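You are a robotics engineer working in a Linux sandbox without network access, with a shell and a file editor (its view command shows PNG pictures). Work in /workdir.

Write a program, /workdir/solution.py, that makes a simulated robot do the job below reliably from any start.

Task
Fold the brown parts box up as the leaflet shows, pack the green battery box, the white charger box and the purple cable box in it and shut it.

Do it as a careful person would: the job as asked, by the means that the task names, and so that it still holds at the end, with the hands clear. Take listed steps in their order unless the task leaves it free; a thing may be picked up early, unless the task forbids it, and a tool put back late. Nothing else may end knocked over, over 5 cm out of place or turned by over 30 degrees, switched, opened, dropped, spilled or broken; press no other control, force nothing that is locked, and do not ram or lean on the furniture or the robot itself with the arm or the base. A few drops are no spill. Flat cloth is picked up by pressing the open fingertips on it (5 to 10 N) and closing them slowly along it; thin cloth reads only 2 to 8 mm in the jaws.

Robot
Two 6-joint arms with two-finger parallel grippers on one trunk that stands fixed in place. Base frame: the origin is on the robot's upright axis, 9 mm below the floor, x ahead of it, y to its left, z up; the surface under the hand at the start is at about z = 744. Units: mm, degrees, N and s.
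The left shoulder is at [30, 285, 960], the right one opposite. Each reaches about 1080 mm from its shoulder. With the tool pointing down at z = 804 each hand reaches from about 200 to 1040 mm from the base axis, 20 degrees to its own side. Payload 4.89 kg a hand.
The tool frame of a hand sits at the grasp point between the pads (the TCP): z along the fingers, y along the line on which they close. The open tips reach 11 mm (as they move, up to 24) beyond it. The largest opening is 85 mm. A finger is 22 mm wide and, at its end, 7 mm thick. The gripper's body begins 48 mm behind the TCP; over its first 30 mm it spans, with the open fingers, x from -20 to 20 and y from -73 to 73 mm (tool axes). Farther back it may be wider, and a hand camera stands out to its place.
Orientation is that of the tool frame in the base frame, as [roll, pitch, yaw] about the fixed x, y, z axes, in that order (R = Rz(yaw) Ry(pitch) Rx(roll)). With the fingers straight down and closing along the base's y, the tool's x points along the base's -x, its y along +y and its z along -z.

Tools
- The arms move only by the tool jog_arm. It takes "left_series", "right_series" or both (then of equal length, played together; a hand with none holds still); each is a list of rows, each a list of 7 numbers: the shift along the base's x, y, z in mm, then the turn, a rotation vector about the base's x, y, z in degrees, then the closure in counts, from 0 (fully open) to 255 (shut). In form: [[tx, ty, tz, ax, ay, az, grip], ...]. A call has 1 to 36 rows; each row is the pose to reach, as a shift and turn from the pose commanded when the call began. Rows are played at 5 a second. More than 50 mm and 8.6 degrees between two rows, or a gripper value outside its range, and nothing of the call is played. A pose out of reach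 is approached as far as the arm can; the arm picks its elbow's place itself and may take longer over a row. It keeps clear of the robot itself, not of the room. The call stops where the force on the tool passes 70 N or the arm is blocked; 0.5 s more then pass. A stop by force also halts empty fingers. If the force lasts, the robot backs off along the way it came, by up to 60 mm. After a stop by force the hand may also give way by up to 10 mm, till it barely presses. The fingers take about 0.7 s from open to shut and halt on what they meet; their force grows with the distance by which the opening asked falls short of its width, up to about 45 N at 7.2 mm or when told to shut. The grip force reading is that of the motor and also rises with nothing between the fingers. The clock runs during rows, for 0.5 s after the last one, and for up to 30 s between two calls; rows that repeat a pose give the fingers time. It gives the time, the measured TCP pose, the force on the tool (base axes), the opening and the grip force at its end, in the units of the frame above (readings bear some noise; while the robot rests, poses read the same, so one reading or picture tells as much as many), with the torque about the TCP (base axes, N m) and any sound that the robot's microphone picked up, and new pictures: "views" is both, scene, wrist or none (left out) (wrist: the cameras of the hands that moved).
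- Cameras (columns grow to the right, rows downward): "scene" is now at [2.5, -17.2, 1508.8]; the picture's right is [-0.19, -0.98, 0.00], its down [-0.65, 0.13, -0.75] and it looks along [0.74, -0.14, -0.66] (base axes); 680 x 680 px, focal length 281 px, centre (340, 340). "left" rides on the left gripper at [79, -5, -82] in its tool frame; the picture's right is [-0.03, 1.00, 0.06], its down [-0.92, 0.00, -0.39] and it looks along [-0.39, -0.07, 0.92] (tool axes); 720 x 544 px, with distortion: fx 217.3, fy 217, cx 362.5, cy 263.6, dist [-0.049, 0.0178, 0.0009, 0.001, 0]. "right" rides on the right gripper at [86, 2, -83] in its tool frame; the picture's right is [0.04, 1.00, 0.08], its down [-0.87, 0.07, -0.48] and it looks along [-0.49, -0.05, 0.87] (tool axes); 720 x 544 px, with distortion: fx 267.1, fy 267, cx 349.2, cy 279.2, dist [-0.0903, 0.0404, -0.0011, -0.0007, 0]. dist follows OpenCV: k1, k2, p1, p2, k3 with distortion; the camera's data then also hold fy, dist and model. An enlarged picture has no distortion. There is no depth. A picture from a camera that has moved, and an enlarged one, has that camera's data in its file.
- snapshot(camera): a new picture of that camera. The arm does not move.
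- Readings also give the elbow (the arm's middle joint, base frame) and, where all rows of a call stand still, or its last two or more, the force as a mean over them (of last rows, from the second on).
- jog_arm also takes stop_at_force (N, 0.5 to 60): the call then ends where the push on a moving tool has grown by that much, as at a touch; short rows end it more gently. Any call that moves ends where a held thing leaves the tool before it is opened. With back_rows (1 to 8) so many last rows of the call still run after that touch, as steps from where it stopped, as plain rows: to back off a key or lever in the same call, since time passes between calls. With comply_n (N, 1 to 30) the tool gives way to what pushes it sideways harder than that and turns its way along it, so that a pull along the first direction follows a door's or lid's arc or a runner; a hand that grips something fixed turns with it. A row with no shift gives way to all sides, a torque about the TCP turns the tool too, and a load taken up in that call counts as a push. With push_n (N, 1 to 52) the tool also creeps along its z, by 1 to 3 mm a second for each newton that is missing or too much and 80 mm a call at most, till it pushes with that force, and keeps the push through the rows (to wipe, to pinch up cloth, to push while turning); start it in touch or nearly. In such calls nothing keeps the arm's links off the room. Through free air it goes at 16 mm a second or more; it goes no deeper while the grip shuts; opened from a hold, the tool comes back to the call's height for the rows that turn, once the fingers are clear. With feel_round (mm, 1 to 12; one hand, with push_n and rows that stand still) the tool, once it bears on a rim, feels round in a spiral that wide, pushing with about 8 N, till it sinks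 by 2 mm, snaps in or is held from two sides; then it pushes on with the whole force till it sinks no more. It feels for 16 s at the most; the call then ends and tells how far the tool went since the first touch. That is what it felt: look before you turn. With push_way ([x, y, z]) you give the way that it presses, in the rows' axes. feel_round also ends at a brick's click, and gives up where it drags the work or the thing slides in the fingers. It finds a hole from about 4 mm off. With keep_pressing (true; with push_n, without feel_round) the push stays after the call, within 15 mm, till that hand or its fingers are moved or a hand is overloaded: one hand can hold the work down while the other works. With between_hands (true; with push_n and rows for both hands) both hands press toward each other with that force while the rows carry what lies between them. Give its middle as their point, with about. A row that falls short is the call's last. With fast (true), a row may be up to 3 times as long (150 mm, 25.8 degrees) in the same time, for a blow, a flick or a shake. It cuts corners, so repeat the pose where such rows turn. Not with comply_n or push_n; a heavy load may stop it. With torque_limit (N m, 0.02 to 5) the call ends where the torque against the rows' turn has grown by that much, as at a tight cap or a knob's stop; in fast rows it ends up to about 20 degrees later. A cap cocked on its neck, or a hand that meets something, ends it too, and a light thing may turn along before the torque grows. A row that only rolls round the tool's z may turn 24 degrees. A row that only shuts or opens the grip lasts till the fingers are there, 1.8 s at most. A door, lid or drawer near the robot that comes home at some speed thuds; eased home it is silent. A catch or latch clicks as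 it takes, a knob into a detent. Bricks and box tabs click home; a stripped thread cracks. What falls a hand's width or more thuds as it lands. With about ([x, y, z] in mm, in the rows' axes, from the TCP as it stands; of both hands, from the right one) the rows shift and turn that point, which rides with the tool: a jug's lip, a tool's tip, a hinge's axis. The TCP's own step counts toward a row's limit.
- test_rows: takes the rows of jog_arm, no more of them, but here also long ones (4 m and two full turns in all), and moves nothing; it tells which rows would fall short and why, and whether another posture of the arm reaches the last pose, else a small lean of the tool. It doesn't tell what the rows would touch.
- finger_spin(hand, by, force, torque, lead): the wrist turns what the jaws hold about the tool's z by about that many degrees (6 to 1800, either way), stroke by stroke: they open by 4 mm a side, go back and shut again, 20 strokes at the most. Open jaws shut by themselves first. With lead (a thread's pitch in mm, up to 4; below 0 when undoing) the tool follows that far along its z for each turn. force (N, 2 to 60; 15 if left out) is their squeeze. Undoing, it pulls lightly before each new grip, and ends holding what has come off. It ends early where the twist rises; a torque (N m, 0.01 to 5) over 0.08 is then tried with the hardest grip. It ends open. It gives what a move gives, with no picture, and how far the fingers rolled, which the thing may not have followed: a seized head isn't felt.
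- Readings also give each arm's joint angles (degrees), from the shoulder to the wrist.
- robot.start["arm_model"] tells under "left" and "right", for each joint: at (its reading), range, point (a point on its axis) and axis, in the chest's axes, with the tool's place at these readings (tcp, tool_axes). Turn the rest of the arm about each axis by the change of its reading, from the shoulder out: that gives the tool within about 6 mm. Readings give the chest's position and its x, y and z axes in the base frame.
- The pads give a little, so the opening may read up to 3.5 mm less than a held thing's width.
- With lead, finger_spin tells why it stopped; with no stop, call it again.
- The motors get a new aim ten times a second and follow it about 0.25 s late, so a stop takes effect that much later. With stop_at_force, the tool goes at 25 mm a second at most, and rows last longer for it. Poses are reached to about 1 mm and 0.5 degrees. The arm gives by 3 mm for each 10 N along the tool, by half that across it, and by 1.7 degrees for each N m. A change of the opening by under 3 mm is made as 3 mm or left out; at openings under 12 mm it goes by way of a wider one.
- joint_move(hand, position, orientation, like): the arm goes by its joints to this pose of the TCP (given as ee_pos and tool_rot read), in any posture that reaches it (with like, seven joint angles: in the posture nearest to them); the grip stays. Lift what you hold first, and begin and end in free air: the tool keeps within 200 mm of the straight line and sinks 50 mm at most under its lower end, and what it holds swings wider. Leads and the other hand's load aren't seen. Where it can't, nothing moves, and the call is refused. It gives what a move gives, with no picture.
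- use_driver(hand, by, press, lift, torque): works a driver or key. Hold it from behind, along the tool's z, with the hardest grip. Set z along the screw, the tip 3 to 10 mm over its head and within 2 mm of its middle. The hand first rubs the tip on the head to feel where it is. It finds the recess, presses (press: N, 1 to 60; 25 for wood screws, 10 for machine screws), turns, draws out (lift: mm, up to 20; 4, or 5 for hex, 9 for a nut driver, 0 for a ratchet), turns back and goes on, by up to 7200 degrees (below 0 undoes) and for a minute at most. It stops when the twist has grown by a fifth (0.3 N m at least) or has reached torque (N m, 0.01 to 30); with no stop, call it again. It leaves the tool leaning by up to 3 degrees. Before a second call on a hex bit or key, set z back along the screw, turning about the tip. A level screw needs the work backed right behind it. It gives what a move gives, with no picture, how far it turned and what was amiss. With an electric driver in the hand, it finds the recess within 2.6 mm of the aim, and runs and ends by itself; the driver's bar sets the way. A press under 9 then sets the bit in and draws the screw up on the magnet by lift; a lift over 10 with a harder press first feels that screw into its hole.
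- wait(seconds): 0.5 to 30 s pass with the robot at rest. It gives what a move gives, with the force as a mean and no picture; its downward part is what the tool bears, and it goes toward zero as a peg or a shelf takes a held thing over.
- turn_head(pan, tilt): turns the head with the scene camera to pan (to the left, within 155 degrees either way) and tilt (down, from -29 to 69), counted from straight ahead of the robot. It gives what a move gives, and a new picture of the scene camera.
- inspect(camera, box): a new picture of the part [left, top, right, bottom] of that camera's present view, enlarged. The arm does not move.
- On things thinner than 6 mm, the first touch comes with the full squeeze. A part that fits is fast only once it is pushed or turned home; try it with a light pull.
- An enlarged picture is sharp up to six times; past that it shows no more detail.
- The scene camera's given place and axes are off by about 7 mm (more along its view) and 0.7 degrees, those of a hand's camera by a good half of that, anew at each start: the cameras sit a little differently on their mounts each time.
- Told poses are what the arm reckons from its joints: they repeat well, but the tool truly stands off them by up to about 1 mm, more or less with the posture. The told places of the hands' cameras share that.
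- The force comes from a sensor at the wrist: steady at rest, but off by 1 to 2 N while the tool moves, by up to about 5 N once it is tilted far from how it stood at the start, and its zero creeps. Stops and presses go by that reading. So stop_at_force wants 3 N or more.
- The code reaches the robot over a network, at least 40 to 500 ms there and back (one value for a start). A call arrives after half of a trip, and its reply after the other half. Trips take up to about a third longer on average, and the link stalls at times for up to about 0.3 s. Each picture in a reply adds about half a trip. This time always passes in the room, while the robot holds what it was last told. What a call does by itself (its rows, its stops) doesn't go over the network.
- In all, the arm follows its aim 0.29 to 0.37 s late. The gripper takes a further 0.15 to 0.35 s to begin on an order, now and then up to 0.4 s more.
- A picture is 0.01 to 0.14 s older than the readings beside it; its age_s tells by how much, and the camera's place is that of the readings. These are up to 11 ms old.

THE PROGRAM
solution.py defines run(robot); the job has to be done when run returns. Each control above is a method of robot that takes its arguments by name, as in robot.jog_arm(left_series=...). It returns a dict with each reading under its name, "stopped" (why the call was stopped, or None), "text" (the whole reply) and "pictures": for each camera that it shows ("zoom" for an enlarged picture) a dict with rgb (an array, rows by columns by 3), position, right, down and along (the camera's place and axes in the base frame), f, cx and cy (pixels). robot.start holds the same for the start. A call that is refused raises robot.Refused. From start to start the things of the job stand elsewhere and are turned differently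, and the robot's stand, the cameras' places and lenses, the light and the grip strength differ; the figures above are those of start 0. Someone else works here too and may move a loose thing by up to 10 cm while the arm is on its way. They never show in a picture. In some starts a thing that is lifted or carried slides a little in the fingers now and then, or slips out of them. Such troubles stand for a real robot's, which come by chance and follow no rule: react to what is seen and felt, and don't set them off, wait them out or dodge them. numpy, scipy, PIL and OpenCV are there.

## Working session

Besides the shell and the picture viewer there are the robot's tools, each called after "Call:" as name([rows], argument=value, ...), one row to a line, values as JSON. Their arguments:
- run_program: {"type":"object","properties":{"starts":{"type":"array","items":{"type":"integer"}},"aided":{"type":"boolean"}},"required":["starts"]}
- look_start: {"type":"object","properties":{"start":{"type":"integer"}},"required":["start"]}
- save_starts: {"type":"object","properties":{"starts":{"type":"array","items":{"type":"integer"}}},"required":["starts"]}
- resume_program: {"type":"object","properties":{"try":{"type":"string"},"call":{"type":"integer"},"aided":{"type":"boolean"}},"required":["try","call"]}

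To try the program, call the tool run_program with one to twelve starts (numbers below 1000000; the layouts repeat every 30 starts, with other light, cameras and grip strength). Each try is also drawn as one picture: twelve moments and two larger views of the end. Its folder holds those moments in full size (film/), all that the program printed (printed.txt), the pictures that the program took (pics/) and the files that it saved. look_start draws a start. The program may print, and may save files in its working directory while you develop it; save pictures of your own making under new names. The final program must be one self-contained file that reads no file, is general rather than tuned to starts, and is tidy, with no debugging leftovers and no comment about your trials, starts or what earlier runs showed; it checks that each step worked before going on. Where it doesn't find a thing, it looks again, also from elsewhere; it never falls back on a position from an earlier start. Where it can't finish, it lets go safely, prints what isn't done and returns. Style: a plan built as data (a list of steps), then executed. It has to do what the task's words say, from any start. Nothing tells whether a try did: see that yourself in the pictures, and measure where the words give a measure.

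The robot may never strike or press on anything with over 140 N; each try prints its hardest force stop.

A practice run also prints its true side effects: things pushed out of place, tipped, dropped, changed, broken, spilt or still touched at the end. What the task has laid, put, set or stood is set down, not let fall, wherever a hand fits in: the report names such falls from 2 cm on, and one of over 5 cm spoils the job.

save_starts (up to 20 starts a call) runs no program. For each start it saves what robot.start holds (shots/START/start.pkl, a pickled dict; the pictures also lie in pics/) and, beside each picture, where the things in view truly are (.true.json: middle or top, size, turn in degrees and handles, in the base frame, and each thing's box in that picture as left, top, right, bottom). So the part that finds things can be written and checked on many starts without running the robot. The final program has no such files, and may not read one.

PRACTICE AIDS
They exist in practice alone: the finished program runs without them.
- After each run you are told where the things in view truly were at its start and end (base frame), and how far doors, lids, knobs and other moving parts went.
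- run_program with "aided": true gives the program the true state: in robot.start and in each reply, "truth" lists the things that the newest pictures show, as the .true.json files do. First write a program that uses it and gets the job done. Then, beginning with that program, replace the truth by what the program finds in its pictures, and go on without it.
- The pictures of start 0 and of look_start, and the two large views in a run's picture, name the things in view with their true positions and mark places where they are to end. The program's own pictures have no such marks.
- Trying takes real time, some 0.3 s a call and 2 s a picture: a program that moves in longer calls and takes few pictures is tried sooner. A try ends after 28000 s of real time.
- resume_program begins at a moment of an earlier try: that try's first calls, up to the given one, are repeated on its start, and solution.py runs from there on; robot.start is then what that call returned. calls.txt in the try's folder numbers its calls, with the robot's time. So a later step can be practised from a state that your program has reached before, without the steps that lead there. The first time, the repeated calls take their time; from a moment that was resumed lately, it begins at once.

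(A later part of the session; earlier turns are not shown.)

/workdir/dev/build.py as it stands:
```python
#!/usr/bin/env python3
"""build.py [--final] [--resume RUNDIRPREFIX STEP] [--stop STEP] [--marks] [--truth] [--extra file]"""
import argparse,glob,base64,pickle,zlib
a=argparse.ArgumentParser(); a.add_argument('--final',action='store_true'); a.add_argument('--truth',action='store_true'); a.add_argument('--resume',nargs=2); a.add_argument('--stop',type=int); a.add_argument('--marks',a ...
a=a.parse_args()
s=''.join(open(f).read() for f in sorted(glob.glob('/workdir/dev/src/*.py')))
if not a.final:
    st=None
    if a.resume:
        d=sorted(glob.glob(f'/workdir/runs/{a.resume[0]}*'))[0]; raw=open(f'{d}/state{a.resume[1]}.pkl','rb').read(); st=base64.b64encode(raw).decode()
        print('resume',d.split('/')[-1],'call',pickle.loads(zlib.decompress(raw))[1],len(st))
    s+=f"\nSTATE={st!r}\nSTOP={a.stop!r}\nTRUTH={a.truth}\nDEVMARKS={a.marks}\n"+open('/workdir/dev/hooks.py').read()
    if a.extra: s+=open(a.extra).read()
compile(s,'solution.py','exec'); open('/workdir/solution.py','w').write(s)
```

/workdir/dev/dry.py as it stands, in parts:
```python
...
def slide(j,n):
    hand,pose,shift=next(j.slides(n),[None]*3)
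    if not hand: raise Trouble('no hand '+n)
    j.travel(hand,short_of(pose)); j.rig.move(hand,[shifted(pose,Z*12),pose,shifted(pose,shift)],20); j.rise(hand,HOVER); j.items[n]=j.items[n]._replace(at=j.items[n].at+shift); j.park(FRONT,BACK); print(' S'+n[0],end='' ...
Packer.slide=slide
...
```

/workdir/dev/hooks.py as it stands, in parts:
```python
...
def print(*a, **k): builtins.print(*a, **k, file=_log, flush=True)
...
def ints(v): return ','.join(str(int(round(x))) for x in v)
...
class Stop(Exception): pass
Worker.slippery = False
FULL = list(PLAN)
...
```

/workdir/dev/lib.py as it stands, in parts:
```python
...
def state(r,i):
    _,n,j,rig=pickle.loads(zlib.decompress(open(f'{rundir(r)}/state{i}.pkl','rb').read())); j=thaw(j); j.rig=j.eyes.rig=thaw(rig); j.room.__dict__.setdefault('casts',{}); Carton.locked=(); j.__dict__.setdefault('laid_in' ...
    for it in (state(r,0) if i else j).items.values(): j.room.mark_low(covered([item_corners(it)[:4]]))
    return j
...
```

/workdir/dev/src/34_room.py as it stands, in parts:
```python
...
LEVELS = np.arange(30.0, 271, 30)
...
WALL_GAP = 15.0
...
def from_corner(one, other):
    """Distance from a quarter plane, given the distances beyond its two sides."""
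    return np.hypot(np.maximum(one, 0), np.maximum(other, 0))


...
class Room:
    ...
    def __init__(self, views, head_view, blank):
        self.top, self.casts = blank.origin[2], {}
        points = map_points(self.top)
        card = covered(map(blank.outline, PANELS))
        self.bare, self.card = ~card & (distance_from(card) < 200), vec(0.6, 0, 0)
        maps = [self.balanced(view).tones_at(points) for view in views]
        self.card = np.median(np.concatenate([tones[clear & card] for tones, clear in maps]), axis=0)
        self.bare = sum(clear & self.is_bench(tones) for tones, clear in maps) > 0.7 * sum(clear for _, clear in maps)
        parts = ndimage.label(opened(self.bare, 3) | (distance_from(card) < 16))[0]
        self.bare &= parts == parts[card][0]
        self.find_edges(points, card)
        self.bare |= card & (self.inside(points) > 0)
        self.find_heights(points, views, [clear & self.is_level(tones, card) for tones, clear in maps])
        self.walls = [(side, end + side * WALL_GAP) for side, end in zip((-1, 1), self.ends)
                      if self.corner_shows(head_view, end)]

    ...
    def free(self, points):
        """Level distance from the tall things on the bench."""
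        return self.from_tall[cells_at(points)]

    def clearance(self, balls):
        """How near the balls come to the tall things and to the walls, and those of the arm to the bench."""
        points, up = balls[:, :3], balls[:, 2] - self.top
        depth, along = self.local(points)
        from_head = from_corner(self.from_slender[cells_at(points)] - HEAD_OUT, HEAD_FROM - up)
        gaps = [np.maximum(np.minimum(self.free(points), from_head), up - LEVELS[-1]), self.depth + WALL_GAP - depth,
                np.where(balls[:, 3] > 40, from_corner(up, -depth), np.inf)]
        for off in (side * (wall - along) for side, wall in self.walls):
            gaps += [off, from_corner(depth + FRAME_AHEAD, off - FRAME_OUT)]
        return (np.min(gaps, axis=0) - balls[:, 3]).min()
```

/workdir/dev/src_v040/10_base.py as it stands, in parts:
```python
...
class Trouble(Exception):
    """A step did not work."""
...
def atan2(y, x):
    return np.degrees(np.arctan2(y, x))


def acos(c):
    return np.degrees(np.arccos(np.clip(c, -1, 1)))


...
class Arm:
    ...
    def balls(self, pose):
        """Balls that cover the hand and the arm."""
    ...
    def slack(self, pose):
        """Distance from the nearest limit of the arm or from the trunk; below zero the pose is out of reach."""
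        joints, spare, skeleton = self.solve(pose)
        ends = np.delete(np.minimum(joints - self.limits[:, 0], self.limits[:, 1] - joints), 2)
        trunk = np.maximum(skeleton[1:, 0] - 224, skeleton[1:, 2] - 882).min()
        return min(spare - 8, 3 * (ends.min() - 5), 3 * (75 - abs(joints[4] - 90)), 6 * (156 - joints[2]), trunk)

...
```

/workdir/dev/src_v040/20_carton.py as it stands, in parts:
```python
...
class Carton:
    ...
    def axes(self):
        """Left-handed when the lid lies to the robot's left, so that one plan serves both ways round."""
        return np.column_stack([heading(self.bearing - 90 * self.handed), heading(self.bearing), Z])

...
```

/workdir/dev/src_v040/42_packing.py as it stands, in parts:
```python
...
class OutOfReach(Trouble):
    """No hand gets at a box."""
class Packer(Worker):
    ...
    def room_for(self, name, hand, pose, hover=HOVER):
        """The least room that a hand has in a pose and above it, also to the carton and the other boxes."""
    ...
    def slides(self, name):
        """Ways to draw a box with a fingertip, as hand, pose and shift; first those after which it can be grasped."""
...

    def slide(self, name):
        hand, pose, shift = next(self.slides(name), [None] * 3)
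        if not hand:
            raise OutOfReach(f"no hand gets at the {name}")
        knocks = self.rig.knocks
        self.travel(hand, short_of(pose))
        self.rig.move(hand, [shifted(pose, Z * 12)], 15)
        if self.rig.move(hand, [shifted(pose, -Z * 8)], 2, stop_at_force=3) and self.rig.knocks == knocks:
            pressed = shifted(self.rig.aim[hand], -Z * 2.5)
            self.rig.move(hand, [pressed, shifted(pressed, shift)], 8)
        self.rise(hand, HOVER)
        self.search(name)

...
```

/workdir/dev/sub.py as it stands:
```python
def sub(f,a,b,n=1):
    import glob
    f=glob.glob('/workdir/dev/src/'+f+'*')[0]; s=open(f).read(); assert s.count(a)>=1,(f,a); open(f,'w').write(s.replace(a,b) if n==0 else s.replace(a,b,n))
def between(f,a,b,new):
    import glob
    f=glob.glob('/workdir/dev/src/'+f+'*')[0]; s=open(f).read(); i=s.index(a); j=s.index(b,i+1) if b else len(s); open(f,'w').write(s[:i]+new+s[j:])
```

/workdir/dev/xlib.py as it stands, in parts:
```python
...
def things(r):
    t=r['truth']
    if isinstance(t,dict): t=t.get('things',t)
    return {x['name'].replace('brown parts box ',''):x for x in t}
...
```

View /workdir/dev/v.png

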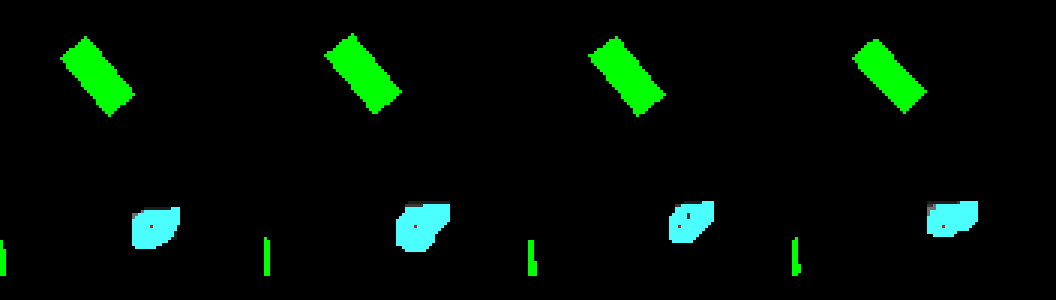

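```bash
cd /workdir/dev && cat > /tmp/e.py <<'EOF'
exec(open('/workdir/dev/sub.py').read())
sub('34','self.top, self.casts = blank.origin[2], {}','self.top, self.casts, self.closer = blank.origin[2], {}, 0')
sub('34','''        gaps = [np.maximum(np.minimum(self.free(points), from_head), up - LEVELS[-1]), self.depth + WALL_GAP - depth,
                np.where(balls[:, 3] > 40, from_corner(up, -depth), np.inf)]''','''        gaps = [np.maximum(np.minimum(self.free(points), from_head) + self.closer, up - LEVELS[-1]),
                self.depth + WALL_GAP - depth, np.where(balls[:, 3] > 40, from_corner(up, -depth), np.inf)]''')
sub('42','''    def slide(self, name):
        hand, pose, shift = next(self.slides(name), [None] * 3)
        if not hand:
            raise OutOfReach(f"no hand gets at the {name}")
''','''    def best_slide(self, name):
        """The first way to draw a box; if there is no other, one that passes closer by the tall things."""
        for closer in (0, 16):
            self.room.closer = closer
            way, self.room.closer = next(self.slides(name), None), 0
            if way:
                return way
        raise OutOfReach(f"no hand gets at the {name}")

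    def slide(self, name):
        hand, pose, shift = self.best_slide(name)
''')
s=open('dry.py').read()
s=s.replace("""    hand,pose,shift=next(j.slides(n),[None]*3)
    if not hand: raise Trouble('no hand '+n)
""","""    hand,pose,shift=j.best_slide(n); print(' <lean',ints([acos(-pose.axes[2,2]),atan2(-pose.axes[1,2],-pose.axes[0,2]),*shift[:2],j.room_for(n,hand,pose,12),j.rig.arms[hand].slack(pose)]),'>',end='')
""")
open('dry.py','w').write(s)
EOF
python3 /tmp/e.py; sed -i "s/j.room.__dict__.setdefault('casts',{});/j.room.__dict__.setdefault('casts',{}); j.room.closer=0;/" lib.py; sed -i "s/^Worker.slippery = False/Worker.slippery = False; Room.closer = 0/" hooks.py; time python3 dry.py -3 041_start152 039_start122 033_start92 | cut -c1-600
```

```text
 041_start152  spot 681,211 p <lean 54,152,-120,208,-1,63 > Sg
 039_start122  spot 683,208 p <lean 57,152,-120,208,-3,61 > Sg [21] B room -4
 033_start92  spot 683,193 p <lean 57,148,-120,208,5,56 > Sg
real	0m25.520s
user	0m25.690s
sys	0m0.028s
```

```bash
cd /workdir/dev; sed -n 1,84p src/30_cameras.py; python3 build.py --final; awk 'length>120' ../solution.py; wc -l ../solution.py
```

```text
# ---------------------------------------------------------------- cameras

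WARM, GREEN, LIGHT = range(3)


class View:
    """One picture, as tones, with its camera's place; the pixels that show the robot are marked."""

    def __init__(self, picture, camera, rig):
        self.camera, self.cast, self.card_warmth = camera, np.zeros(3), -np.inf
        self.told_at = vec(*picture["position"])
        self.told_axes = np.column_stack([picture[key] for key in ("right", "down", "along")])
        self.focal = vec(picture["f"], picture.get("fy", picture["f"]))
        self.centre = vec(picture["cx"], picture["cy"])
        self.lens = vec(*picture.get("dist", [0] * 5))
        self.mounted(np.zeros(6))
        red, green, blue = np.moveaxis(np.log(cv2.GaussianBlur(np.float32(picture["rgb"]), (0, 0), 0.9) + 4), 2, 0)
        self.tones = np.dstack([red - blue, green - (red + blue) / 2, (red + green + blue) / 3])
        rows, columns = red.shape
        rays = self.rays(np.dstack(np.meshgrid(np.arange(2, columns, 4), np.arange(2, rows, 4))))
        balls = np.vstack([rig.arms[hand].balls(rig.pose(hand)) for hand in HANDS]) - (*self.at, 0)
        touch = np.sum(balls[:, :3] ** 2, axis=1) - balls[:, 3] ** 2
        outside = touch > 25 ** 2
        clear = (rays @ balls[outside, :3].T < np.sqrt(touch[outside])).all(-1)
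        self.clear = cv2.resize(cv2.erode(np.float32(clear), None), (columns, rows))

    def mounted(self, error):
        """Allows for the shift and the turn by which the camera sits off its told place."""
        self.at = self.told_at + self.told_axes @ error[:3]
        self.axes = self.told_axes @ turn(error[3:], norm(error[3:]))

    def rays(self, pixels):
        flat = (np.reshape(pixels, (-1, 1, 2)) - self.centre) / self.focal
        flat = cv2.undistortPoints(flat, np.eye(3), self.lens).reshape(np.shape(pixels))
        rays = flat @ self.axes[:, :2].T + self.axes[:, 2]
        return rays / np.linalg.norm(rays, axis=-1, keepdims=True)

    def pixels(self, points):
        seen = (points - self.at) @ self.axes
        x, y = np.moveaxis(seen[..., :2] / np.maximum(seen[..., 2:], 1), -1, 0)
        k1, k2, p1, p2, k3 = self.lens
        r2 = np.minimum(x * x + y * y, 4)
        bulge = 1 + r2 * (k1 + r2 * (k2 + r2 * k3)) + 2 * (p1 * np.clip(y, -2, 2) + p2 * np.clip(x, -2, 2))
        return np.stack([x * bulge + p2 * r2, y * bulge + p1 * r2], -1) * self.focal + self.centre

    def sample(self, pixels):
        """Tones at these pixels, and whether each lies in the picture and clear of the robot."""
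        grid = np.float32(np.clip(pixels, -99, 9999)).reshape(len(pixels), -1, 2)
        tones, clear = (cv2.remap(image, grid, None, cv2.INTER_LINEAR) for image in (self.tones, self.clear))
        return tones.reshape(*pixels.shape[:-1], 3), clear.reshape(pixels.shape[:-1]) > 0.99

    def tones_at(self, points):
        return self.sample(self.pixels(points))


class Eyes:
    """Takes views, allowing for what is known of the cameras' mounting errors."""

    def __init__(self, robot, rig):
        self.robot, self.rig = robot, rig
        self.mounts = {camera: np.zeros(6) for camera in robot.start["pictures"]}
        self.first = {camera: View(picture, camera, rig) for camera, picture in robot.start["pictures"].items()}

    def view(self, camera, picture):
        view = View(picture, camera, self.rig)
        view.mounted(self.mounts[camera])
        return view

    def whole(self, camera):
        return self.view(camera, self.robot.snapshot(camera=camera)["pictures"][camera])

    def zoom(self, point, half):
        """An enlarged view from the head of what lies within half of a point."""
        view = self.first["scene"]
        size = half * view.focal[0] / ((point - view.at) @ view.axes[:, 2])
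        middle = np.clip(view.pixels(point), size, len(view.clear) - size)
        box = [int(edge) for edge in (*(middle - size), *(middle + size))]
        return self.view("scene", self.robot.inspect(camera="scene", box=box)["pictures"]["zoom"])

    def turn_head(self, pan):
        self.first["scene"] = self.view("scene", self.robot.turn_head(pan=pan, tilt=45)["pictures"]["scene"])

2025 ../solution.py
```

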